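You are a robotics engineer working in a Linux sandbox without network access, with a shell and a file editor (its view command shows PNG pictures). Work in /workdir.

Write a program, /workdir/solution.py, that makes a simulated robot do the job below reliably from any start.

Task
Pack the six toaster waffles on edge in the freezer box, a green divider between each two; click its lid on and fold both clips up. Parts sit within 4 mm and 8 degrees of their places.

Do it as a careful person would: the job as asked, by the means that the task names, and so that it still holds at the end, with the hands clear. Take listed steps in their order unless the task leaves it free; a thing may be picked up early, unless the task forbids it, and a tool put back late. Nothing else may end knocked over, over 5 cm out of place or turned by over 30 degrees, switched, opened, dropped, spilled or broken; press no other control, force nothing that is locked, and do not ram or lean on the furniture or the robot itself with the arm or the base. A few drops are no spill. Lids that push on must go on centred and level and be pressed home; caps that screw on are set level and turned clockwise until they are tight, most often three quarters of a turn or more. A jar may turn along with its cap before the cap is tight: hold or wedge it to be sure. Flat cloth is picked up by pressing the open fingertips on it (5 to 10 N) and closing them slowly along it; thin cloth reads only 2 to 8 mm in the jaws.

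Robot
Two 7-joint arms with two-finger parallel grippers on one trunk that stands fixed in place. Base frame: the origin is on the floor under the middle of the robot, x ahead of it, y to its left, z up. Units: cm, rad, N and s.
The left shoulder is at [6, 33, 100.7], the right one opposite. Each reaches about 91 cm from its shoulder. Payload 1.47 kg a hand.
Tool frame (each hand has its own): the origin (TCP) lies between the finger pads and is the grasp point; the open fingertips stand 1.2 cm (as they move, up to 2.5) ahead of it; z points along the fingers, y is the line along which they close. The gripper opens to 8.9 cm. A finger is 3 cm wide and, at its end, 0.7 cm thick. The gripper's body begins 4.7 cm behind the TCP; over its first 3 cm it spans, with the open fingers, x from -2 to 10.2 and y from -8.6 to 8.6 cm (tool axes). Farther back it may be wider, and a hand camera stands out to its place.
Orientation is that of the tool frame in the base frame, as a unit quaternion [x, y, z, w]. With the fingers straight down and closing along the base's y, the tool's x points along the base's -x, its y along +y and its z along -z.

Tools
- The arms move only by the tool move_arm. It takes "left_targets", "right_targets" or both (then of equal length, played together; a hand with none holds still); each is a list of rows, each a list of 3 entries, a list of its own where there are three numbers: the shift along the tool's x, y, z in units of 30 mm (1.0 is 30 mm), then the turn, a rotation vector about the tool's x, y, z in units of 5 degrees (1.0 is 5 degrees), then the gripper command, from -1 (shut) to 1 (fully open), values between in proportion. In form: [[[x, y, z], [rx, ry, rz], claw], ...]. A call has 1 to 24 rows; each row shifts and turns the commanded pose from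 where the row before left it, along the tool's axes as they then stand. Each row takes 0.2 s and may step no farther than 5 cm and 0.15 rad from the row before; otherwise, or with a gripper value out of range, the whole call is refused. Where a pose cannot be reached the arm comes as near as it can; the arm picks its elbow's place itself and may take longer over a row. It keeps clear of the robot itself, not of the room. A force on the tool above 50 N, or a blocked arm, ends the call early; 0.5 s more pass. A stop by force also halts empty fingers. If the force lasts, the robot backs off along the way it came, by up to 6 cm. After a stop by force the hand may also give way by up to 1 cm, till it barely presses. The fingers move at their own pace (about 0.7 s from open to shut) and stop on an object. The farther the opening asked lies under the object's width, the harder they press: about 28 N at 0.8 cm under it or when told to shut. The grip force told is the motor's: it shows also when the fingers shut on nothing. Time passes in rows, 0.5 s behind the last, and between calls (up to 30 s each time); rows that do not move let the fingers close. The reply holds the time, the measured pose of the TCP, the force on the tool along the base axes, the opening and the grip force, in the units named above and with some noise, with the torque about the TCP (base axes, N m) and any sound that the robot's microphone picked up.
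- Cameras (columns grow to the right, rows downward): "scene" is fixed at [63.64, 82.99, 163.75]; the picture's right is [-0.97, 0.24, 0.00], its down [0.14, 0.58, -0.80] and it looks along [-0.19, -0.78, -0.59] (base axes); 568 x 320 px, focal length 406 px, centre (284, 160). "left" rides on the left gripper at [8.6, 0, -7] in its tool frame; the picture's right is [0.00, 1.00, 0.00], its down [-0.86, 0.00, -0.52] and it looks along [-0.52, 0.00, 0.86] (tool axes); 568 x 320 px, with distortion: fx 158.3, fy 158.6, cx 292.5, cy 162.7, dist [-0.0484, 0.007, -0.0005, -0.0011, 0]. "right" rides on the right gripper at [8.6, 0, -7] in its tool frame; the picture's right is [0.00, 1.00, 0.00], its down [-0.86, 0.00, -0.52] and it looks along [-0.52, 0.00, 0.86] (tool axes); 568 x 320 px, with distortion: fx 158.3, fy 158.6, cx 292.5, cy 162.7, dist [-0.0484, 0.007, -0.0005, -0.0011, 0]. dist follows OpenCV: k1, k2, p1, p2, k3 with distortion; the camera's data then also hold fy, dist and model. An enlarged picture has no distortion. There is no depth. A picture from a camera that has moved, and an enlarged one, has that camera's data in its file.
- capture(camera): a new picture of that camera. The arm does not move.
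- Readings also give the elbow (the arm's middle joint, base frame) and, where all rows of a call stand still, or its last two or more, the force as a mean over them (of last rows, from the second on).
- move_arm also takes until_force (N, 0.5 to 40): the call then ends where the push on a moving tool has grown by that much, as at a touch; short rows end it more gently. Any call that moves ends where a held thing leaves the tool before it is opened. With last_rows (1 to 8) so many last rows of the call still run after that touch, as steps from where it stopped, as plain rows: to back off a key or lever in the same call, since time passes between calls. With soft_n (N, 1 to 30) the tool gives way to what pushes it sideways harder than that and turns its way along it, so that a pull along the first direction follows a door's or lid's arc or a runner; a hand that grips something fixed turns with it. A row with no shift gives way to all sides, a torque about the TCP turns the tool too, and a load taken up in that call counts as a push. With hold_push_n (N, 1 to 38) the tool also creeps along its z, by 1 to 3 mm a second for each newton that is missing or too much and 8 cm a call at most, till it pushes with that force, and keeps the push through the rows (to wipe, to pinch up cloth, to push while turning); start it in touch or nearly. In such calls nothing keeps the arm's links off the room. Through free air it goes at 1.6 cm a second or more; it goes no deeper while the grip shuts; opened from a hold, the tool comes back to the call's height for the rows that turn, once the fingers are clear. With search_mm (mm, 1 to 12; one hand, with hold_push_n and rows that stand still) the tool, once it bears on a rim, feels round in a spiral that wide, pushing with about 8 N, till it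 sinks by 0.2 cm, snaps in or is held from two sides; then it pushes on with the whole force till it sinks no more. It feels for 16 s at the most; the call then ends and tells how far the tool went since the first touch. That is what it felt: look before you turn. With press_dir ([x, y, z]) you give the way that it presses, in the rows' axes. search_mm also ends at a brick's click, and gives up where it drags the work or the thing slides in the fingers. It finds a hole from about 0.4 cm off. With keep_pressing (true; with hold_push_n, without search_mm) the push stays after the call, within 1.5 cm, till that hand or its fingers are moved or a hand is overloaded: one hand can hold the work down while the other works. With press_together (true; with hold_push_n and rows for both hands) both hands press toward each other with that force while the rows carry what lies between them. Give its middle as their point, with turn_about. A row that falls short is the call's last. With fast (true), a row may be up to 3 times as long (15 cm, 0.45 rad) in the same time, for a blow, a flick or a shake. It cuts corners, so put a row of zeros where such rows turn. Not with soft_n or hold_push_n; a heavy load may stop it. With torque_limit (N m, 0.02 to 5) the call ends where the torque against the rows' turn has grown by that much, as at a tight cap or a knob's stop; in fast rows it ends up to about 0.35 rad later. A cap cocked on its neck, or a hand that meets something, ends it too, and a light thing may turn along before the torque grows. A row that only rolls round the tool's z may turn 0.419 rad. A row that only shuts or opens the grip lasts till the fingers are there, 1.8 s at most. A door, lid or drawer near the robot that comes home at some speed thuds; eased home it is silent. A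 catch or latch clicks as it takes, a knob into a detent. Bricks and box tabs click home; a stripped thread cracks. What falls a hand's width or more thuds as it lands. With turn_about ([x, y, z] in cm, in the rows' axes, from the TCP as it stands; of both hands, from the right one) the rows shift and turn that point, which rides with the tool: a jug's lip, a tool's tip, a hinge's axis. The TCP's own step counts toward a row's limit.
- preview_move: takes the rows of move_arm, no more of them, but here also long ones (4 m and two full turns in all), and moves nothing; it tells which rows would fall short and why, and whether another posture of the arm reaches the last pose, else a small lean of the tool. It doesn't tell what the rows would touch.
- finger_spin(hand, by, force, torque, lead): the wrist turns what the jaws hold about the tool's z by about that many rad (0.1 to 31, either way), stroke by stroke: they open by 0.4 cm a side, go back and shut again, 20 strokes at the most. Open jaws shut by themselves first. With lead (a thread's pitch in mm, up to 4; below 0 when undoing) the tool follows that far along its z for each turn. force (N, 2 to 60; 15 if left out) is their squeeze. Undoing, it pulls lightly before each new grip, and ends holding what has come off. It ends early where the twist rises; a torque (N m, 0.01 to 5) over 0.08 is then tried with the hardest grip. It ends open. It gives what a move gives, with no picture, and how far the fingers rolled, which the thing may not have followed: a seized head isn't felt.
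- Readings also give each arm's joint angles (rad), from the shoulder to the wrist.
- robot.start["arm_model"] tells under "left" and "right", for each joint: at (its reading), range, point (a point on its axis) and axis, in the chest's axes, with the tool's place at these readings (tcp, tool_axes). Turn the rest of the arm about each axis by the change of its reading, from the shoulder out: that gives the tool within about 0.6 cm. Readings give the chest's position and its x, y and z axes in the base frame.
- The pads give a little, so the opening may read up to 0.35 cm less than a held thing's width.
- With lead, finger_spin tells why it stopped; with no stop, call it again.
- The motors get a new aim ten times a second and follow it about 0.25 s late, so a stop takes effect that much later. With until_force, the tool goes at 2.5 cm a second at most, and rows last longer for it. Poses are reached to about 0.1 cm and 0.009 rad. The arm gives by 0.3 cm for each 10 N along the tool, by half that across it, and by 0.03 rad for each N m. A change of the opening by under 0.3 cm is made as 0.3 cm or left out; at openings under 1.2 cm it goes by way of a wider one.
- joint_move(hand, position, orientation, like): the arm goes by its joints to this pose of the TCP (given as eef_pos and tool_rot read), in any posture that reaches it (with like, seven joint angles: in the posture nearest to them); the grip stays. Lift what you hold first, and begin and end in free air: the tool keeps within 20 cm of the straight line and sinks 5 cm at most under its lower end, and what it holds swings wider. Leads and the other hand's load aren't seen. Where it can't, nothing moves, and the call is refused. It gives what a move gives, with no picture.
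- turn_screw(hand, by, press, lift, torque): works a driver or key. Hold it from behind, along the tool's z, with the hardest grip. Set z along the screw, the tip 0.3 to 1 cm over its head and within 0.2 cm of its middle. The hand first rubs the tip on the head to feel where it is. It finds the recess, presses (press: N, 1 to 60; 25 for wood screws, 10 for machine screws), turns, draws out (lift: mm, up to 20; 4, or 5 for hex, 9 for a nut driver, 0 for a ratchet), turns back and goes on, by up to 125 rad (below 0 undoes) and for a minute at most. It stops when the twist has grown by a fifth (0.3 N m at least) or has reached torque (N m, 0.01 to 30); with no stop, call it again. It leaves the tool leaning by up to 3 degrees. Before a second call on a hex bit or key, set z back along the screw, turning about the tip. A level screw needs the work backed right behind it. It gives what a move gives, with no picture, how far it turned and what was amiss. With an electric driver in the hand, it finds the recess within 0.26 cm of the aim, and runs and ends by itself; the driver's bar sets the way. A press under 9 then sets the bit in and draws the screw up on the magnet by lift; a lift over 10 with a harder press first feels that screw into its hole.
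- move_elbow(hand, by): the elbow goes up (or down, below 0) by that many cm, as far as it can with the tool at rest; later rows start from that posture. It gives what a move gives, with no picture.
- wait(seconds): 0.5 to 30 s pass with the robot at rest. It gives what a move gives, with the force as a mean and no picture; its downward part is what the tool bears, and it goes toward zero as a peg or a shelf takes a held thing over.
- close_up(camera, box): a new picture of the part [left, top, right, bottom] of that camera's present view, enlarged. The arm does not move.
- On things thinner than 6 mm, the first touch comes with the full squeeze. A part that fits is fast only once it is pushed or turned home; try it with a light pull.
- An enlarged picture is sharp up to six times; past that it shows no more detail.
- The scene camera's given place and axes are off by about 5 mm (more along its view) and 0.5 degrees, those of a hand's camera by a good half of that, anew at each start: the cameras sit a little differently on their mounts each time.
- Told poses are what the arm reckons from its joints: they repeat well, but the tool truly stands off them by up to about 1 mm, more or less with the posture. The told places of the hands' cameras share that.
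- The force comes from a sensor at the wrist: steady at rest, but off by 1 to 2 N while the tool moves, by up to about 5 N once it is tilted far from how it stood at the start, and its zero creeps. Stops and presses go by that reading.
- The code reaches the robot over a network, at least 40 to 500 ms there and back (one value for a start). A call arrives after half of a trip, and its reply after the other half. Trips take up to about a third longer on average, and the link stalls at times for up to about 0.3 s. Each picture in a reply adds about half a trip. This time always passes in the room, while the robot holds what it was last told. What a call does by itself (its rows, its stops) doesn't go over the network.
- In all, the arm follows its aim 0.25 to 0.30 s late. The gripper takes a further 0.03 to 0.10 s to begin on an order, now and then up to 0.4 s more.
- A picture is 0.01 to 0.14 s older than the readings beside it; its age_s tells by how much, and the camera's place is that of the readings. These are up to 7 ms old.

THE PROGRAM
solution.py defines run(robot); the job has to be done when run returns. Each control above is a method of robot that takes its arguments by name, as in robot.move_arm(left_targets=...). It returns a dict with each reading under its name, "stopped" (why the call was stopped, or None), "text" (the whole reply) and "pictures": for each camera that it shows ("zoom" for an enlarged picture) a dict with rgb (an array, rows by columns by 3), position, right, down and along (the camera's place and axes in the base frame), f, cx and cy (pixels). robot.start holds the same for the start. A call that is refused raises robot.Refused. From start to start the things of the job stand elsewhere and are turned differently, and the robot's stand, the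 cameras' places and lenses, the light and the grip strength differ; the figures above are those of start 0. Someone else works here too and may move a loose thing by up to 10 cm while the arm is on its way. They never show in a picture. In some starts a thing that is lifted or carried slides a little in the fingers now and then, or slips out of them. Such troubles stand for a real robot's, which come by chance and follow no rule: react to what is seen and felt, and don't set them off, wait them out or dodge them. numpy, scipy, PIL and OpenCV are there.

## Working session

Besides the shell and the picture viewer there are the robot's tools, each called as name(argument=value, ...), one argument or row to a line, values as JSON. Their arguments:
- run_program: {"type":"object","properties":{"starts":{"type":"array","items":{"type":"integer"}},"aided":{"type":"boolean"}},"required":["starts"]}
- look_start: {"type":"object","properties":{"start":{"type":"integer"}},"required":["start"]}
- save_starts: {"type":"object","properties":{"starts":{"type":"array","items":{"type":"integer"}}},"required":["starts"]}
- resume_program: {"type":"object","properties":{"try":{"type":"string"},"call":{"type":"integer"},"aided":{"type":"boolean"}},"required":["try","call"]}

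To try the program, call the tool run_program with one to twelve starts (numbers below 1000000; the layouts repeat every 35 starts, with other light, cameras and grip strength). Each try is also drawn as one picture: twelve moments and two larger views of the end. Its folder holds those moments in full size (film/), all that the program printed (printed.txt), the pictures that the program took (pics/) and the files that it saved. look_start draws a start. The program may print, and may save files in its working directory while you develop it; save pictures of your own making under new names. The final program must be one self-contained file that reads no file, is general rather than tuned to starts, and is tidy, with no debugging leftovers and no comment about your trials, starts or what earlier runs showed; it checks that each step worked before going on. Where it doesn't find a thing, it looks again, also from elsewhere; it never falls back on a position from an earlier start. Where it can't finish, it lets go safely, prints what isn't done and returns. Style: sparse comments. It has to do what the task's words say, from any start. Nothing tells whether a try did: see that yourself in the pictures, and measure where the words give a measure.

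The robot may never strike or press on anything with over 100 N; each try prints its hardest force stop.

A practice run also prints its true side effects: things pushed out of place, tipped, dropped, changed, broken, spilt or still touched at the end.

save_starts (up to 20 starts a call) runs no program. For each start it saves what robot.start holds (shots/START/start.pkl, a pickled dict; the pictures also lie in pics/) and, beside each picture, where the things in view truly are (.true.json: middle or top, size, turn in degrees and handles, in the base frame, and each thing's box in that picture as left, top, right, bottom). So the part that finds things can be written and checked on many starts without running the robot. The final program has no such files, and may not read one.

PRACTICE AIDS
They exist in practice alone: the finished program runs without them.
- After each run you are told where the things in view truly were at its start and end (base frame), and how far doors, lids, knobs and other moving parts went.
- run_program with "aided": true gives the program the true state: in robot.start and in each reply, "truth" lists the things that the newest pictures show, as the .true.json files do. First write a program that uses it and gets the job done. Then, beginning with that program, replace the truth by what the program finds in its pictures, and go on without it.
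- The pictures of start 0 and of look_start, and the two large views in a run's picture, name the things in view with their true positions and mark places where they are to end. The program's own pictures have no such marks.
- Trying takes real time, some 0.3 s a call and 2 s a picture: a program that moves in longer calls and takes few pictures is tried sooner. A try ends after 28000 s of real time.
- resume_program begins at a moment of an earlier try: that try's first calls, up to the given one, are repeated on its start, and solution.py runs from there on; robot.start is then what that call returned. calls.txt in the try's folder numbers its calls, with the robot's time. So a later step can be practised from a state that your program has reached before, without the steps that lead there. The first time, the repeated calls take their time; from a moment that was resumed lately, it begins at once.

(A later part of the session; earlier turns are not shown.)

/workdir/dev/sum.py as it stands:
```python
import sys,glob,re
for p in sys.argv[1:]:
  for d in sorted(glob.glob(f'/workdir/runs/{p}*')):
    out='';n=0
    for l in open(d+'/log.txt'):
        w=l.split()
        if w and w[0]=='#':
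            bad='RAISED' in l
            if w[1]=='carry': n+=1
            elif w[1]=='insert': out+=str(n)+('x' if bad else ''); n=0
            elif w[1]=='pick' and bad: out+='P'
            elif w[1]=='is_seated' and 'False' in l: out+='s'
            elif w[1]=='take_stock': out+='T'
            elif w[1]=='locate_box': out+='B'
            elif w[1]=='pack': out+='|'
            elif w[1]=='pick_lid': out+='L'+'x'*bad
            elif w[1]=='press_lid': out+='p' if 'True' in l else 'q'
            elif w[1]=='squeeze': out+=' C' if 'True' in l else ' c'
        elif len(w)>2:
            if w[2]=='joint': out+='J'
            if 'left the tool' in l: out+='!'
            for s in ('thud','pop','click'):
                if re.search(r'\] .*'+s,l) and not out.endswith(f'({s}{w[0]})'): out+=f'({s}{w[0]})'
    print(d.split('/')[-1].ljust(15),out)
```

run_program(
  starts=[2000,2001,2002,2004,2005,2006,2008,2009,2010,2011,2012,2013],
  aided=true,
)

```text
start 2000: the program ran to its end; ended at 457 s after 238 calls; force stops 0; side effects: none; picture: runs/021_start2000/film.png
truly, at the start (base frame, cm): freezer box middle [65.4, -18.2, 94.3], turned -43.0 degrees; divider middle [52.3, -11.2, 95.3], turned -29.0 degrees; divider middle [54.0, -8.0, 95.3], turned -29.0 degrees; divider middle [55.8, -4.9, 95.3], turned -29.0 degrees; divider middle [57.5, -1.7, 95.3], turned -29.0 degrees; divider middle [59.3, 1.4, 95.3], turned -29.0 degrees; toaster waffle middle [33.6, -0.9, 96.7], turned -55.0 degrees; toaster waffle middle [36.6, 1.2, 96.7], turned -55.0 degrees; toaster waffle middle [39.6, 3.3, 96.7], turned -55.0 degrees; toaster waffle middle [42.6, 5.5, 96.7], turned -55.0 degrees; toaster waffle middle [45.7, 7.6, 96.7],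 turned -55.0 degrees; toaster waffle middle [48.7, 9.7, 96.7], turned -55.0 degrees; freezer box lid middle [76.5, -30.1, 94.5], turned 141.0 degrees; toast rack middle [41.1, 4.4, 93.2], turned -55.0 degrees; batter bowl middle [59.9, 20.0, 95.5], turned -135.0 degrees; divider holder middle [55.8, -4.9, 92.4], turned -29.0 degrees
truly, at the end (base frame, cm): freezer box middle [65.6, -17.9, 94.3], turned -44.0 degrees; divider middle [69.9, -13.5, 95.1], turned -44.0 degrees; divider middle [67.8, -15.7, 95.1], turned -44.0 degrees; divider middle [65.7, -18.0, 95.1], turned -44.0 degrees; divider middle [63.5, -20.2, 95.1], turned -43.0 degrees; divider middle [61.3, -22.5, 95.1], turned -43.0 degrees; toaster waffle middle [70.7, -12.3, 96.3], turned -44.0 degrees; toaster waffle middle [68.8, -14.6, 96.3], turned -44.0 degrees; toaster waffle middle [66.8, -16.9, 96.3], turned -44.0 degrees; toaster waffle middle [64.6, -19.3, 96.3], turned -44.0 degrees; toaster waffle middle [62.3, -21.4, 96.4], turned -44.0 degrees; toaster waffle middle [60.4, -23.6, 96.3], turned -44.0 degrees; freezer box lid middle [65.6, -17.9, 100.7], turned 137.0 degrees; batter bowl middle [59.9, 20.0, 95.5], turned -135.0 degrees
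truly, parts that move: left box clip turns from 0 (shut) to 90 (open) degrees: 90 at the start, -0 to 90 on the way, -0 at the end; right box clip turns from 0 (shut) to 90 (open) degrees: 90 at the start, -0 to 90 on the way, -0 at the end
Done: the box is packed, its lid is on and both clips are up.

start 2001: the program ran to its end; ended at 349 s after 234 calls; force stops 0; side effects: none; picture: runs/021_start2001/film.png
truly, at the start (base frame, cm): freezer box middle [65.0, -34.0, 94.3], turned -31.0 degrees; divider middle [51.6, -23.8, 95.3], turned -44.0 degrees; divider middle [54.1, -21.1, 95.3], turned -44.0 degrees; divider middle [56.6, -18.5, 95.3], turned -44.0 degrees; divider middle [59.1, -15.9, 95.3], turned -44.0 degrees; divider middle [61.5, -13.3, 95.3], turned -44.0 degrees; toaster waffle middle [34.5, -14.6, 96.7], turned -55.0 degrees; toaster waffle middle [37.5, -12.5, 96.7], turned -55.0 degrees; toaster waffle middle [40.5, -10.4, 96.7], turned -55.0 degrees; toaster waffle middle [43.6, -8.3, 96.7], turned -55.0 degrees; toaster waffle middle [46.6, -6.2, 96.7], turned -55.0 degrees; toaster waffle middle [49.6, -4.0, 96.7], turned -55.0 degrees; freezer box lid middle [81.4, -49.4, 94.5], turned -22.0 degrees; toast rack middle [42.1, -9.3, 93.2], turned -55.0 degrees; left box clip middle [58.2, -30.0, 95.9], turned to 90.0 degrees (shut 0.0, open 90.0); batter bowl middle [59.9, 5.9, 95.5], turned -135.0 degrees
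truly, at the end (base frame, cm): freezer box middle [64.8, -34.2, 94.3], turned -31.0 degrees; divider middle [68.0, -28.9, 95.1], turned -31.0 degrees; divider middle [66.4, -31.6, 95.1], turned -31.0 degrees; divider middle [64.8, -34.3, 95.1], turned -31.0 degrees; divider middle [63.2, -36.9, 95.1], turned -31.0 degrees; divider middle [61.6, -39.6, 95.1], turned -31.0 degrees; toaster waffle middle [68.8, -27.7, 96.3], turned -31.0 degrees; toaster waffle middle [67.3, -30.4, 96.3], turned -31.0 degrees; toaster waffle middle [65.7, -33.1, 96.3], turned -31.0 degrees; toaster waffle middle [63.9, -35.5, 96.3], turned -31.0 degrees; toaster waffle middle [62.5, -38.3, 96.3], turned -31.0 degrees; toaster waffle middle [60.8, -40.9, 96.3], turned -31.0 degrees; freezer box lid middle [64.8, -34.2, 100.7], turned -31.0 degrees; left box clip middle [59.5, -31.0, 97.4], turned to -0.0 degrees (shut 0.0, open 90.0)
truly, parts that move: left box clip turns from 0 (shut) to 90 (open) degrees: 90 at the start, -0 to 90 on the way, -0 at the end; right box clip turns from 0 (shut) to 90 (open) degrees: 90 at the start, -0 to 90 on the way, -0 at the end
Done: the box is packed, its lid is on and both clips are up.

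start 2002: the program ran to its end; ended at 347 s after 219 calls; force stops 0; side effects: none; picture: runs/021_start2002/film.png
truly, at the start (base frame, cm): freezer box middle [61.6, -22.2, 94.3], turned -30.0 degrees; divider middle [43.5, -15.7, 95.3], turned -45.0 degrees; divider middle [46.1, -13.2, 95.3], turned -45.0 degrees; divider middle [48.6, -10.6, 95.3], turned -45.0 degrees; divider middle [51.2, -8.1, 95.3], turned -45.0 degrees; divider middle [53.7, -5.6, 95.3], turned -45.0 degrees; toaster waffle middle [32.7, -4.5, 96.7], turned -51.0 degrees; toaster waffle middle [35.6, -2.2, 96.7], turned -51.0 degrees; toaster waffle middle [38.5, 0.1, 96.7], turned -51.0 degrees; toaster waffle middle [41.3, 2.4, 96.7], turned -51.0 degrees; toaster waffle middle [44.2, 4.7, 96.7], turned -51.0 degrees; toaster waffle middle [47.1, 7.1, 96.7], turned -51.0 degrees; freezer box lid middle [78.3, -37.0, 94.5], turned 11.0 degrees; toast rack middle [39.9, 1.3, 93.2], turned -51.0 degrees; left box clip middle [54.8, -18.3, 95.9], turned to 90.0 degrees (shut 0.0, open 90.0); divider holder middle [48.6, -10.6, 92.4], turned -45.0 degrees
truly, at the end (base frame, cm): freezer box middle [61.4, -22.7, 94.3], turned -31.0 degrees; divider middle [64.6, -17.4, 95.1], turned -31.0 degrees; divider middle [63.0, -20.1, 95.1], turned -31.0 degrees; divider middle [61.4, -22.7, 95.1], turned -31.0 degrees; divider middle [59.8, -25.4, 95.1], turned -31.0 degrees; divider middle [58.2, -28.0, 95.1], turned -31.0 degrees; toaster waffle middle [65.3, -16.0, 96.4], turned -31.0 degrees; toaster waffle middle [63.8, -18.8, 96.4], turned -31.0 degrees; toaster waffle middle [62.1, -21.4, 96.4], turned -31.0 degrees; toaster waffle middle [60.6, -24.1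, 96.4], turned -31.0 degrees; toaster waffle middle [58.9, -26.7, 96.4], turned -31.0 degrees; toaster waffle middle [57.4, -29.4, 96.4], turned -31.0 degrees; freezer box lid middle [61.4, -22.7, 100.7], turned -31.0 degrees; left box clip middle [56.1, -19.5, 97.4], turned to -0.0 degrees (shut 0.0, open 90.0); batter bowl middle [56.4, 16.5, 95.5], turned -135.0 degrees
truly, parts that move: left box clip turns from 0 (shut) to 90 (open) degrees: 90 at the start, -0 to 90 on the way, -0 at the end; right box clip turns from 0 (shut) to 90 (open) degrees: 90 at the start, -0 to 90 on the way, -0 at the end
Done: the box is packed, its lid is on and both clips are up.

start 2004: the program ran to its end; ended at 515 s after 331 calls; force stops 0; side effects: none; picture: runs/021_start2004/film.png
truly, at the start (base frame, cm): freezer box middle [63.1, -23.1, 94.3], turned 119.0 degrees; divider middle [46.8, -17.4, 95.3], turned -34.0 degrees; divider middle [48.8, -14.4, 95.3], turned -34.0 degrees; divider middle [50.9, -11.5, 95.3], turned -34.0 degrees; divider middle [52.9, -8.5, 95.3], turned -34.0 degrees; divider middle [54.9, -5.5, 95.3], turned -34.0 degrees; toaster waffle middle [34.7, -5.4, 96.7], turned -41.0 degrees; toaster waffle middle [37.2, -2.6, 96.7], turned -41.0 degrees; toaster waffle middle [39.6, 0.2, 96.7], turned -41.0 degrees; toaster waffle middle [42.0, 2.9, 96.7], turned -41.0 degrees; toaster waffle middle [44.5, 5.7, 96.7], turned -41.0 degrees; toaster waffle middle [46.9, 8.5, 96.7], turned -41.0 degrees; freezer box lid middle [79.9, -38.3, 94.5], turned -132.0 degrees; heat dial middle [76.0, 51.6, 96.9], turned to 0.0 degrees (shut 0.0, open 180.0); batter bowl middle [56.4, 16.5, 95.5], turned -135.0 degrees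; divider holder middle [50.9, -11.5, 92.4], turned -34.0 degrees
truly, at the end (base frame, cm): freezer box middle [63.0, -23.4, 94.3], turned 118.0 degrees; divider middle [68.4, -20.5, 95.1], turned -62.0 degrees; divider middle [65.8, -21.9, 95.1], turned -62.0 degrees; divider middle [63.0, -23.4, 95.1], turned -62.0 degrees; divider middle [60.2, -24.9, 95.1], turned -62.0 degrees; divider middle [57.5, -26.4, 95.1], turned -62.0 degrees; toaster waffle middle [80.8, -21.3, 93.7], turned -140.0 degrees; toaster waffle middle [67.1, -21.2, 96.4], turned -62.0 degrees; toaster waffle middle [64.5, -22.8, 96.3], turned -62.0 degrees; toaster waffle middle [61.6, -24.0, 96.4], turned -62.0 degrees; toaster waffle middle [58.9, -25.7, 96.3], turned -62.0 degrees; toaster waffle middle [56.3, -27.1, 96.3], turned -62.0 degrees; freezer box lid middle [79.9, -38.3, 94.5], turned -132.0 degrees; left box clip middle [66.7, -30.3, 95.9], turned to 90.0 degrees (shut 0.0, open 90.0)
truly, parts that move: heat dial turns from 0 (shut) to 180 (open) degrees: 0 at the start, 0 to 0 on the way, 0 at the end; right box clip turns from 0 (shut) to 90 (open) degrees: 90 at the start, 90 to 90 on the way, 90 at the end; left box clip turns from 0 (shut) to 90 (open) degrees: 90 at the start, 90 to 90 on the way, 90 at the end
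Trying again: a divider is not where it was
Trying again: the waffle is no longer in the fingers
Trying again: a waffle is not where it was
Trying again: a waffle is not where it was
Trying again: a waffle is not where it was
Trying again: a waffle is not where it was
Trying again: a waffle is not where it was
Trying again: a waffle is not where it was
Trying again: a waffle is not where it was
Stopped: no waffle stands within reach, and 1 more are needed. Not done: packing the waffles, clicking the lid on, folding the clips up.

start 2005: the program ran to its end; ended at 376 s after 235 calls; force stops 0; side effects: none; picture: runs/021_start2005/film.png
truly, at the start (base frame, cm): freezer box middle [60.5, -20.4, 94.3], turned -65.0 degrees; divider middle [42.4, -14.4, 95.3], turned -42.0 degrees; divider middle [44.8, -11.7, 95.3], turned -42.0 degrees; divider middle [47.2, -9.0, 95.3], turned -42.0 degrees; divider middle [49.6, -6.4, 95.3], turned -42.0 degrees; divider middle [52.0, -3.7, 95.3], turned -42.0 degrees; toaster waffle middle [31.2, -4.9, 96.7], turned -41.0 degrees; toaster waffle middle [33.6, -2.1, 96.7], turned -41.0 degrees; toaster waffle middle [36.1, 0.7, 96.7], turned -41.0 degrees; toaster waffle middle [38.5, 3.5, 96.7], turned -41.0 degrees; toaster waffle middle [40.9, 6.3, 96.7], turned -41.0 degrees; toaster waffle middle [43.3, 9.2, 96.7], turned -41.0 degrees; freezer box lid middle [75.2, -35.4, 94.5], turned -50.0 degrees; toast rack middle [37.3, 2.1, 93.2], turned -41.0 degrees; batter bowl middle [56.4, 16.5, 95.5], turned -135.0 degrees; divider holder middle [47.2, -9.0, 92.4], turned -42.0 degrees
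truly, at the end (base frame, cm): freezer box middle [60.7, -20.2, 94.3], turned -66.0 degrees; divider middle [66.5, -17.7, 95.1], turned -66.0 degrees; divider middle [63.6, -19.0, 95.1], turned -66.0 degrees; divider middle [60.8, -20.3, 95.1], turned -66.0 degrees; divider middle [58.0, -21.5, 95.1], turned -66.0 degrees; divider middle [55.1, -22.8, 95.1], turned -66.0 degrees; toaster waffle middle [67.9, -17.2, 96.3], turned -66.0 degrees; toaster waffle middle [65.0, -18.2, 96.4], turned -66.0 degrees; toaster waffle middle [62.1, -19.6, 96.4], turned -66.0 degrees; toaster waffle middle [59.3, -21.0, 96.4], turned -66.0 degrees; toaster waffle middle [56.6, -22.2, 96.4], turned -66.0 degrees; toaster waffle middle [53.8, -23.5, 96.4], turned -66.0 degrees; freezer box lid middle [60.7, -20.2, 100.7], turned -66.0 degrees; right box clip middle [63.3, -25.9, 97.4], turned to -0.0 degrees (shut 0.0, open 90.0); batter bowl middle [56.4, 16.5, 95.5], turned -135.0 degrees
truly, parts that move: left box clip turns from 0 (shut) to 90 (open) degrees: 90 at the start, -0 to 90 on the way, -0 at the end; right box clip turns from 0 (shut) to 90 (open) degrees: 90 at the start, -0 to 90 on the way, -0 at the end
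Trying again: a divider is not where it was
Done: the box is packed, its lid is on and both clips are up.

start 2006: the program ran to its end; ended at 357 s after 232 calls; force stops 0; side effects: none; picture: runs/021_start2006/film.png
truly, at the start (base frame, cm): freezer box middle [61.2, -29.4, 94.3], turned -44.0 degrees; divider middle [44.0, -25.0, 95.3], turned -46.0 degrees; divider middle [46.6, -22.5, 95.3], turned -46.0 degrees; divider middle [49.2, -20.0, 95.3], turned -46.0 degrees; divider middle [51.8, -17.5, 95.3], turned -46.0 degrees; divider middle [54.4, -15.0, 95.3], turned -46.0 degrees; toaster waffle middle [35.2, -13.3, 96.7], turned -42.0 degrees; toaster waffle middle [37.6, -10.5, 96.7], turned -42.0 degrees; toaster waffle middle [40.1, -7.8, 96.7], turned -42.0 degrees; toaster waffle middle [42.6, -5.1, 96.7], turned -42.0 degrees; toaster waffle middle [45.1, -2.3, 96.7], turned -42.0 degrees; toaster waffle middle [47.6, 0.4, 96.7], turned -42.0 degrees; freezer box lid middle [76.6, -44.7, 94.5], turned -142.0 degrees; heat dial middle [76.0, 44.5, 96.9], turned to 0.0 degrees (shut 0.0, open 180.0); left box clip middle [55.5, -24.0, 95.9], turned to 90.0 degrees (shut 0.0, open 90.0); divider holder middle [49.2, -20.0, 92.4], turned -46.0 degrees
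truly, at the end (base frame, cm): freezer box middle [60.8, -29.3, 94.3], turned -43.0 degrees; divider middle [58.7, -31.6, 95.1], turned -43.0 degrees; divider middle [56.6, -33.9, 95.1], turned -43.0 degrees; toaster waffle middle [61.8, -28.1, 96.3], turned -43.0 degrees; toaster waffle middle [59.8, -30.6, 96.3], turned -43.0 degrees; toaster waffle middle [57.5, -32.8, 96.3], turned -43.0 degrees; toaster waffle middle [55.4, -35.0, 96.3], turned -43.0 degrees; freezer box lid middle [60.8, -29.3, 100.7], turned -43.0 degrees; left box clip middle [56.3, -25.1, 97.4], turned to -0.0 degrees (shut 0.0, open 90.0); divider holder middle [49.4, -20.0, 92.4], turned -46.0 degrees; right box clip middle [65.3, -33.6, 97.4], turned to -0.0 degrees (shut 0.0, open 90.0)
truly, parts that move: heat dial turns from 0 (shut) to 180 (open) degrees: 0 at the start, 0 to 0 on the way, 0 at the end; left box clip turns from 0 (shut) to 90 (open) degrees: 90 at the start, 0 to 90 on the way, -0 at the end; right box clip turns from 0 (shut) to 90 (open) degrees: 90 at the start, 0 to 90 on the way, -0 at the end
Done: the box is packed, its lid is on and both clips are up.

start 2008: the program ran to its end; ended at 404 s after 225 calls; force stops 0; side effects: none; picture: runs/021_start2008/film.png
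truly, at the start (base frame, cm): freezer box middle [64.8, -24.1, 94.3], turned -28.0 degrees; divider middle [48.2, -17.4, 95.3], turned -46.0 degrees; divider middle [50.8, -14.9, 95.3], turned -46.0 degrees; divider middle [53.4, -12.4, 95.3], turned -46.0 degrees; divider middle [56.0, -9.9, 95.3], turned -46.0 degrees; divider middle [58.6, -7.4, 95.3], turned -46.0 degrees; toaster waffle middle [37.7, -10.2, 96.7], turned -43.0 degrees; toaster waffle middle [40.3, -7.5, 96.7], turned -43.0 degrees; toaster waffle middle [42.8, -4.8, 96.7], turned -43.0 degrees; toaster waffle middle [45.3, -2.1, 96.7], turned -43.0 degrees; toaster waffle middle [47.9, 0.6, 96.7], turned -43.0 degrees; toaster waffle middle [50.4, 3.3, 96.7], turned -43.0 degrees; freezer box lid middle [85.7, -40.2, 94.5], turned 36.0 degrees; toast rack middle [44.1, -3.5, 93.2], turned -43.0 degrees; left box clip middle [57.9, -20.4, 95.9], turned to 90.0 degrees (shut 0.0, open 90.0); divider holder middle [53.4, -12.4, 92.4], turned -46.0 degrees
truly, at the end (base frame, cm): freezer box middle [64.3, -24.4, 94.3], turned -29.0 degrees; divider middle [67.4, -18.9, 95.1], turned -29.0 degrees; divider middle [65.9, -21.7, 95.1], turned -29.0 degrees; divider middle [64.4, -24.4, 95.1], turned -29.0 degrees; divider middle [62.8, -27.1, 95.1], turned -29.0 degrees; divider middle [61.3, -29.7, 95.1], turned -29.0 degrees; toaster waffle middle [68.2, -17.5, 96.4], turned -29.0 degrees; toaster waffle middle [66.4, -20.2, 96.4], turned -29.0 degrees; toaster waffle middle [65.0, -23.0, 96.3], turned -29.0 degrees; toaster waffle middle [63.5, -25.6, 96.4], turned -29.0 degrees; toaster waffle middle [62.1, -28.5, 96.4], turned -29.0 degrees; toaster waffle middle [60.7, -31.1, 96.4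], turned -29.0 degrees; freezer box lid middle [64.3, -24.4, 100.7], turned 151.0 degrees; left box clip middle [58.9, -21.4, 97.4], turned to 0.0 degrees (shut 0.0, open 90.0)
truly, parts that move: left box clip turns from 0 (shut) to 90 (open) degrees: 90 at the start, 0 to 90 on the way, 0 at the end; right box clip turns from 0 (shut) to 90 (open) degrees: 90 at the start, -0 to 90 on the way, -0 at the end
Done: the box is packed, its lid is on and both clips are up.

start 2009: the program ran to its end; ended at 371 s after 226 calls; force stops 0; side effects: none; picture: runs/021_start2009/film.png
truly, at the start (base frame, cm): freezer box middle [60.4, -35.7, 94.3], turned -44.0 degrees; divider middle [41.5, -31.2, 95.3], turned -51.0 degrees; divider middle [44.3, -29.0, 95.3], turned -51.0 degrees; divider middle [47.1, -26.7, 95.3], turned -51.0 degrees; divider middle [49.9, -24.5, 95.3], turned -51.0 degrees; divider middle [52.7, -22.2, 95.3], turned -51.0 degrees; toaster waffle middle [33.3, -18.3, 96.7], turned -52.0 degrees; toaster waffle middle [36.3, -16.1, 96.7], turned -52.0 degrees; toaster waffle middle [39.2, -13.8, 96.7], turned -52.0 degrees; toaster waffle middle [42.1, -11.5, 96.7], turned -52.0 degrees; toaster waffle middle [45.0, -9.3, 96.7], turned -52.0 degrees; toaster waffle middle [47.9, -7.0, 96.7], turned -52.0 degrees; freezer box lid middle [76.4, -51.3, 94.5], turned -77.0 degrees; toast rack middle [40.6, -12.7, 93.2], turned -52.0 degrees; batter bowl middle [56.4, 2.3, 95.5], turned -135.0 degrees; divider holder middle [47.1, -26.7, 92.4], turned -51.0 degrees
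truly, at the end (base frame, cm): freezer box middle [60.1, -35.8, 94.3], turned -44.0 degrees; divider middle [64.5, -31.3, 95.1], turned -44.0 degrees; divider middle [62.3, -33.5, 95.1], turned -44.0 degrees; divider middle [60.1, -35.8, 95.1], turned -44.0 degrees; divider middle [58.0, -38.0, 95.1], turned -44.0 degrees; toaster waffle middle [65.6, -30.2, 96.4], turned -44.0 degrees; toaster waffle middle [63.5, -32.4, 96.4], turned -44.0 degrees; toaster waffle middle [61.2, -34.5, 96.4], turned -44.0 degrees; toaster waffle middle [59.1, -37.0, 96.4], turned -44.0 degrees; toaster waffle middle [57.0, -39.1, 96.4], turned -44.0 degrees; toaster waffle middle [54.9, -41.5, 96.4], turned -44.0 degrees; freezer box lid middle [60.1, -35.8, 100.7], turned -44.0 degrees; left box clip middle [55.7, -31.5, 97.4], turned to -0.0 degrees (shut 0.0, open 90.0); divider holder middle [47.0, -26.9, 92.4], turned -51.0 degrees; toast rack middle [40.6, -12.7, 93.2], turned -52.0 degrees
truly, parts that move: left box clip turns from 0 (shut) to 90 (open) degrees: 90 at the start, -0 to 90 on the way, -0 at the end; right box clip turns from 0 (shut) to 90 (open) degrees: 90 at the start, -0 to 90 on the way, -0 at the end
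Done: the box is packed, its lid is on and both clips are up.

start 2010: the program ran to its end; ended at 399 s after 232 calls; force stops 0; side effects: none; picture: runs/021_start2010/film.png
truly, at the start (base frame, cm): freezer box middle [63.7, -24.8, 94.3], turned -40.0 degrees; divider middle [40.9, -16.8, 95.3], turned -41.0 degrees; divider middle [43.2, -14.0, 95.3], turned -41.0 degrees; divider middle [45.6, -11.3, 95.3], turned -41.0 degrees; divider middle [47.9, -8.6, 95.3], turned -41.0 degrees; divider middle [50.3, -5.9, 95.3], turned -41.0 degrees; toaster waffle middle [33.4, -7.1, 96.7], turned -34.0 degrees; toaster waffle middle [35.5, -4.1, 96.7], turned -34.0 degrees; toaster waffle middle [37.6, -1.0, 96.7], turned -34.0 degrees; toaster waffle middle [39.6, 2.1, 96.7], turned -34.0 degrees; toaster waffle middle [41.7, 5.1, 96.7], turned -34.0 degrees; toaster waffle middle [43.8, 8.2, 96.7], turned -34.0 degrees; freezer box lid middle [76.9, -37.7, 94.5], turned 154.0 degrees; toast rack middle [38.6, 0.5, 93.2], turned -34.0 degrees; divider holder middle [45.6, -11.3, 92.4], turned -41.0 degrees; batter bowl middle [56.4, 16.5, 95.5], turned -135.0 degrees
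truly, at the end (base frame, cm): freezer box middle [63.7, -25.0, 94.3], turned -40.0 degrees; divider middle [67.7, -20.3, 95.1], turned -40.0 degrees; divider middle [65.7, -22.7, 95.1], turned -39.0 degrees; divider middle [63.7, -25.1, 95.1], turned -40.0 degrees; divider middle [61.7, -27.5, 95.1], turned -40.0 degrees; divider middle [59.7, -29.9, 95.1], turned -40.0 degrees; toaster waffle middle [68.7, -19.0, 96.3], turned -40.0 degrees; toaster waffle middle [66.6, -21.4, 96.4], turned -40.0 degrees; toaster waffle middle [64.5, -23.9, 96.4], turned -40.0 degrees; toaster waffle middle [62.7, -26.2, 96.4], turned -40.0 degrees; toaster waffle middle [60.8, -28.7, 96.4], turned -39.0 degrees; toaster waffle middle [58.5, -31.0, 96.4], turned -40.0 degrees; freezer box lid middle [63.7, -25.0, 100.7], turned 140.0 degrees; left box clip middle [58.9, -21.1, 97.4], turned to -0.0 degrees (shut 0.0, open 90.0); batter bowl middle [56.4, 16.5, 95.5], turned -135.0 degrees
truly, parts that move: left box clip turns from 0 (shut) to 90 (open) degrees: 90 at the start, -0 to 90 on the way, -0 at the end; right box clip turns from 0 (shut) to 90 (open) degrees: 90 at the start, -0 to 90 on the way, -0 at the end
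Done: the box is packed, its lid is on and both clips are up.

start 2011: the program ran to its end; ended at 464 s after 231 calls; force stops 0; side effects: none; picture: runs/021_start2011/film.png
truly, at the start (base frame, cm): freezer box middle [61.5, -22.2, 94.3], turned -24.0 degrees; divider middle [44.1, -14.7, 95.3], turned -46.0 degrees; divider middle [46.7, -12.2, 95.3], turned -46.0 degrees; divider middle [49.3, -9.7, 95.3], turned -46.0 degrees; divider middle [51.9, -7.2, 95.3], turned -46.0 degrees; divider middle [54.5, -4.7, 95.3], turned -46.0 degrees; toaster waffle middle [33.8, -7.9, 96.7], turned -41.0 degrees; toaster waffle middle [36.2, -5.1, 96.7], turned -41.0 degrees; toaster waffle middle [38.7, -2.3, 96.7], turned -41.0 degrees; toaster waffle middle [41.1, 0.5, 96.7], turned -41.0 degrees; toaster waffle middle [43.5, 3.3, 96.7], turned -41.0 degrees; toaster waffle middle [45.9, 6.1, 96.7], turned -41.0 degrees; freezer box lid middle [73.6, -34.5, 94.5], turned -40.0 degrees; toast rack middle [39.9, -0.9, 93.2], turned -41.0 degrees; batter bowl middle [56.4, 16.5, 95.5], turned -135.0 degrees; divider holder middle [49.3, -9.7, 92.4], turned -46.0 degrees
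truly, at the end (base frame, cm): freezer box middle [61.4, -22.4, 94.3], turned -24.0 degrees; divider middle [64.0, -16.8, 95.1], turned -24.0 degrees; divider middle [62.7, -19.6, 95.1], turned -24.0 degrees; divider middle [61.5, -22.5, 95.1], turned -24.0 degrees; divider middle [60.2, -25.3, 95.1], turned -24.0 degrees; divider middle [59.0, -28.1, 95.1], turned -24.0 degrees; toaster waffle middle [64.6, -15.4, 96.3], turned -24.0 degrees; toaster waffle middle [63.4, -18.3, 96.3], turned -24.0 degrees; toaster waffle middle [62.1, -21.1, 96.3], turned -24.0 degrees; toaster waffle middle [60.9, -24.0, 96.3], turned -24.0 degrees; toaster waffle middle [59.6, -26.8, 96.3], turned -24.0 degrees; toaster waffle middle [58.4, -29.6, 96.3], turned -23.0 degrees; freezer box lid middle [61.4, -22.4, 100.7], turned -24.0 degrees; left box clip middle [55.8, -19.9, 97.4], turned to -0.0 degrees (shut 0.0, open 90.0); batter bowl middle [56.4, 16.5, 95.5], turned -135.0 degrees
truly, parts that move: left box clip turns from 0 (shut) to 90 (open) degrees: 90 at the start, -0 to 90 on the way, -0 at the end; right box clip turns from 0 (shut) to 90 (open) degrees: 90 at the start, -0 to 90 on the way, -0 at the end
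Done: the box is packed, its lid is on and both clips are up.

start 2012: the program ran to its end; ended at 381 s after 238 calls; force stops 0; side effects: none; picture: runs/021_start2012/film.png
truly, at the start (base frame, cm): freezer box middle [60.5, -22.8, 94.3], turned -36.0 degrees; divider middle [44.2, -12.2, 95.3], turned -48.0 degrees; divider middle [46.9, -9.8, 95.3], turned -48.0 degrees; divider middle [49.6, -7.4, 95.3], turned -48.0 degrees; divider middle [52.3, -5.0, 95.3], turned -48.0 degrees; divider middle [55.0, -2.6, 95.3], turned -48.0 degrees; toaster waffle middle [31.4, -6.8, 96.7], turned -45.0 degrees; toaster waffle middle [34.0, -4.1, 96.7], turned -45.0 degrees; toaster waffle middle [36.6, -1.5, 96.7], turned -45.0 degrees; toaster waffle middle [39.3, 1.1, 96.7], turned -45.0 degrees; toaster waffle middle [41.9, 3.7, 96.7], turned -45.0 degrees; toaster waffle middle [44.5, 6.3, 96.7], turned -45.0 degrees; freezer box lid middle [78.4, -39.7, 94.5], turned -152.0 degrees; toast rack middle [37.9, -0.2, 93.2], turned -45.0 degrees; divider holder middle [49.6, -7.4, 92.4], turned -48.0 degrees; batter bowl middle [56.4, 16.5, 95.5], turned -135.0 degrees
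truly, at the end (base frame, cm): freezer box middle [60.3, -23.0, 94.3], turned -36.0 degrees; divider middle [64.0, -18.0, 95.1], turned -36.0 degrees; divider middle [62.1, -20.6, 95.1], turned -36.0 degrees; divider middle [60.3, -23.1, 95.1], turned -36.0 degrees; divider middle [58.5, -25.5, 95.1], turned -36.0 degrees; divider middle [56.6, -28.1, 95.1], turned -36.0 degrees; toaster waffle middle [64.9, -16.8, 96.3], turned -36.0 degrees; toaster waffle middle [63.1, -19.5, 96.3], turned -36.0 degrees; toaster waffle middle [61.2, -21.9, 96.3], turned -36.0 degrees; toaster waffle middle [59.3, -24.3, 96.4], turned -36.0 degrees; toaster waffle middle [57.5, -26.9, 96.4], turned -36.0 degrees; toaster waffle middle [55.7, -29.4, 96.3], turned -36.0 degrees; freezer box lid middle [60.3, -23.0, 100.7], turned -36.0 degrees; left box clip middle [55.3, -19.4, 97.4], turned to -0.0 degrees (shut 0.0, open 90.0); batter bowl middle [56.4, 16.5, 95.5], turned -135.0 degrees
truly, parts that move: left box clip turns from 0 (shut) to 90 (open) degrees: 90 at the start, -0 to 90 on the way, -0 at the end; right box clip turns from 0 (shut) to 90 (open) degrees: 90 at the start, -0 to 90 on the way, -0 at the end
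Done: the box is packed, its lid is on and both clips are up.

start 2013: the program ran to its end; ended at 408 s after 252 calls; force stops 0; side effects: none; picture: runs/021_start2013/film.png
truly, at the start (base frame, cm): freezer box middle [64.5, -22.8, 94.3], turned -45.0 degrees; divider middle [46.1, -12.7, 95.3], turned -61.0 degrees; divider middle [49.2, -10.9, 95.3], turned -61.0 degrees; divider middle [52.3, -9.2, 95.3], turned -61.0 degrees; divider middle [55.5, -7.4, 95.3], turned -61.0 degrees; divider middle [58.6, -5.6, 95.3], turned -61.0 degrees; toaster waffle middle [34.2, -6.9, 96.7], turned -45.0 degrees; toaster waffle middle [36.8, -4.4, 96.7], turned -45.0 degrees; toaster waffle middle [39.5, -1.8, 96.7], turned -45.0 degrees; toaster waffle middle [42.1, 0.8, 96.7], turned -45.0 degrees; toaster waffle middle [44.7, 3.4, 96.7], turned -45.0 degrees; toaster waffle middle [47.4, 6.0, 96.7], turned -45.0 degrees; freezer box lid middle [75.8, -36.2, 94.5], turned -37.0 degrees; heat dial middle [76.0, 51.6, 96.9], turned to 0.0 degrees (shut 0.0, open 180.0); left box clip middle [58.9, -17.3, 95.9], turned to 90.0 degrees (shut 0.0, open 90.0); toast rack middle [40.8, -0.5, 93.2], turned -45.0 degrees
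truly, at the end (base frame, cm): freezer box middle [64.3, -22.4, 94.3], turned -45.0 degrees; divider middle [64.3, -22.5, 95.1], turned -45.0 degrees; divider middle [62.1, -24.7, 95.1], turned -45.0 degrees; divider middle [59.9, -26.9, 95.1], turned -45.0 degrees; toaster waffle middle [65.4, -21.4, 96.3], turned -45.0 degrees; toaster waffle middle [63.2, -23.6, 96.3], turned -45.0 degrees; toaster waffle middle [60.9, -25.8, 96.3], turned -45.0 degrees; toaster waffle middle [58.9, -27.9, 96.3], turned -45.0 degrees; freezer box lid middle [64.3, -22.4, 100.7], turned -45.0 degrees; left box clip middle [59.9, -18.0, 97.4], turned to -0.0 degrees (shut 0.0, open 90.0); batter bowl middle [56.4, 16.5, 95.5], turned -135.0 degrees
truly, parts that move: heat dial turns from 0 (shut) to 180 (open) degrees: 0 at the start, 0 to 0 on the way, 0 at the end; left box clip turns from 0 (shut) to 90 (open) degrees: 90 at the start, -0 to 90 on the way, -0 at the end; right box clip turns from 0 (shut) to 90 (open) degrees: 90 at the start, -0 to 90 on the way, -0 at the end
Done: the box is packed, its lid is on and both clips are up.
```

```bash
cd /workdir && ls && wc -l src/*.py && python dev/sum.py 021
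```

```text
__pycache__
dev
pics
runs
shots
solution.py
src
start0
v
  124 src/10_head.py
   61 src/20_view.py
  167 src/30_edges.py
   49 src/40_mount.py
  155 src/50_arm.py
  440 src/60_job.py
  996 total
021_start2000   11111|421111|Lp(click226)(click229) C
021_start2001   11111|111111|Lp(click222)(click225) C
021_start2002   11111|111111|Lp(click207)(click210) C
021_start2004   1PsT1111|1xsTJPsT1TPsT1TPsTPsTJPsT1TPsT1T1PsT|
021_start2005   1PsT1111|111111|Lp(click223)(click226) C
021_start2006   11111|111111|Lp(click216)(click223) C
021_start2008   J11111|111111|BLp(click213)(click215) CJ
021_start2009   11111|111111|Lp(click216)(click217) C
021_start2010   11111|111111|Lp(click218)(click223) C
021_start2011   11111|111111|Lp(click220)(click222) C
021_start2012   11111|111111|Lp(click223)(click228) CJ
021_start2013   11113|411111|Lp(click242)(click243) C
```

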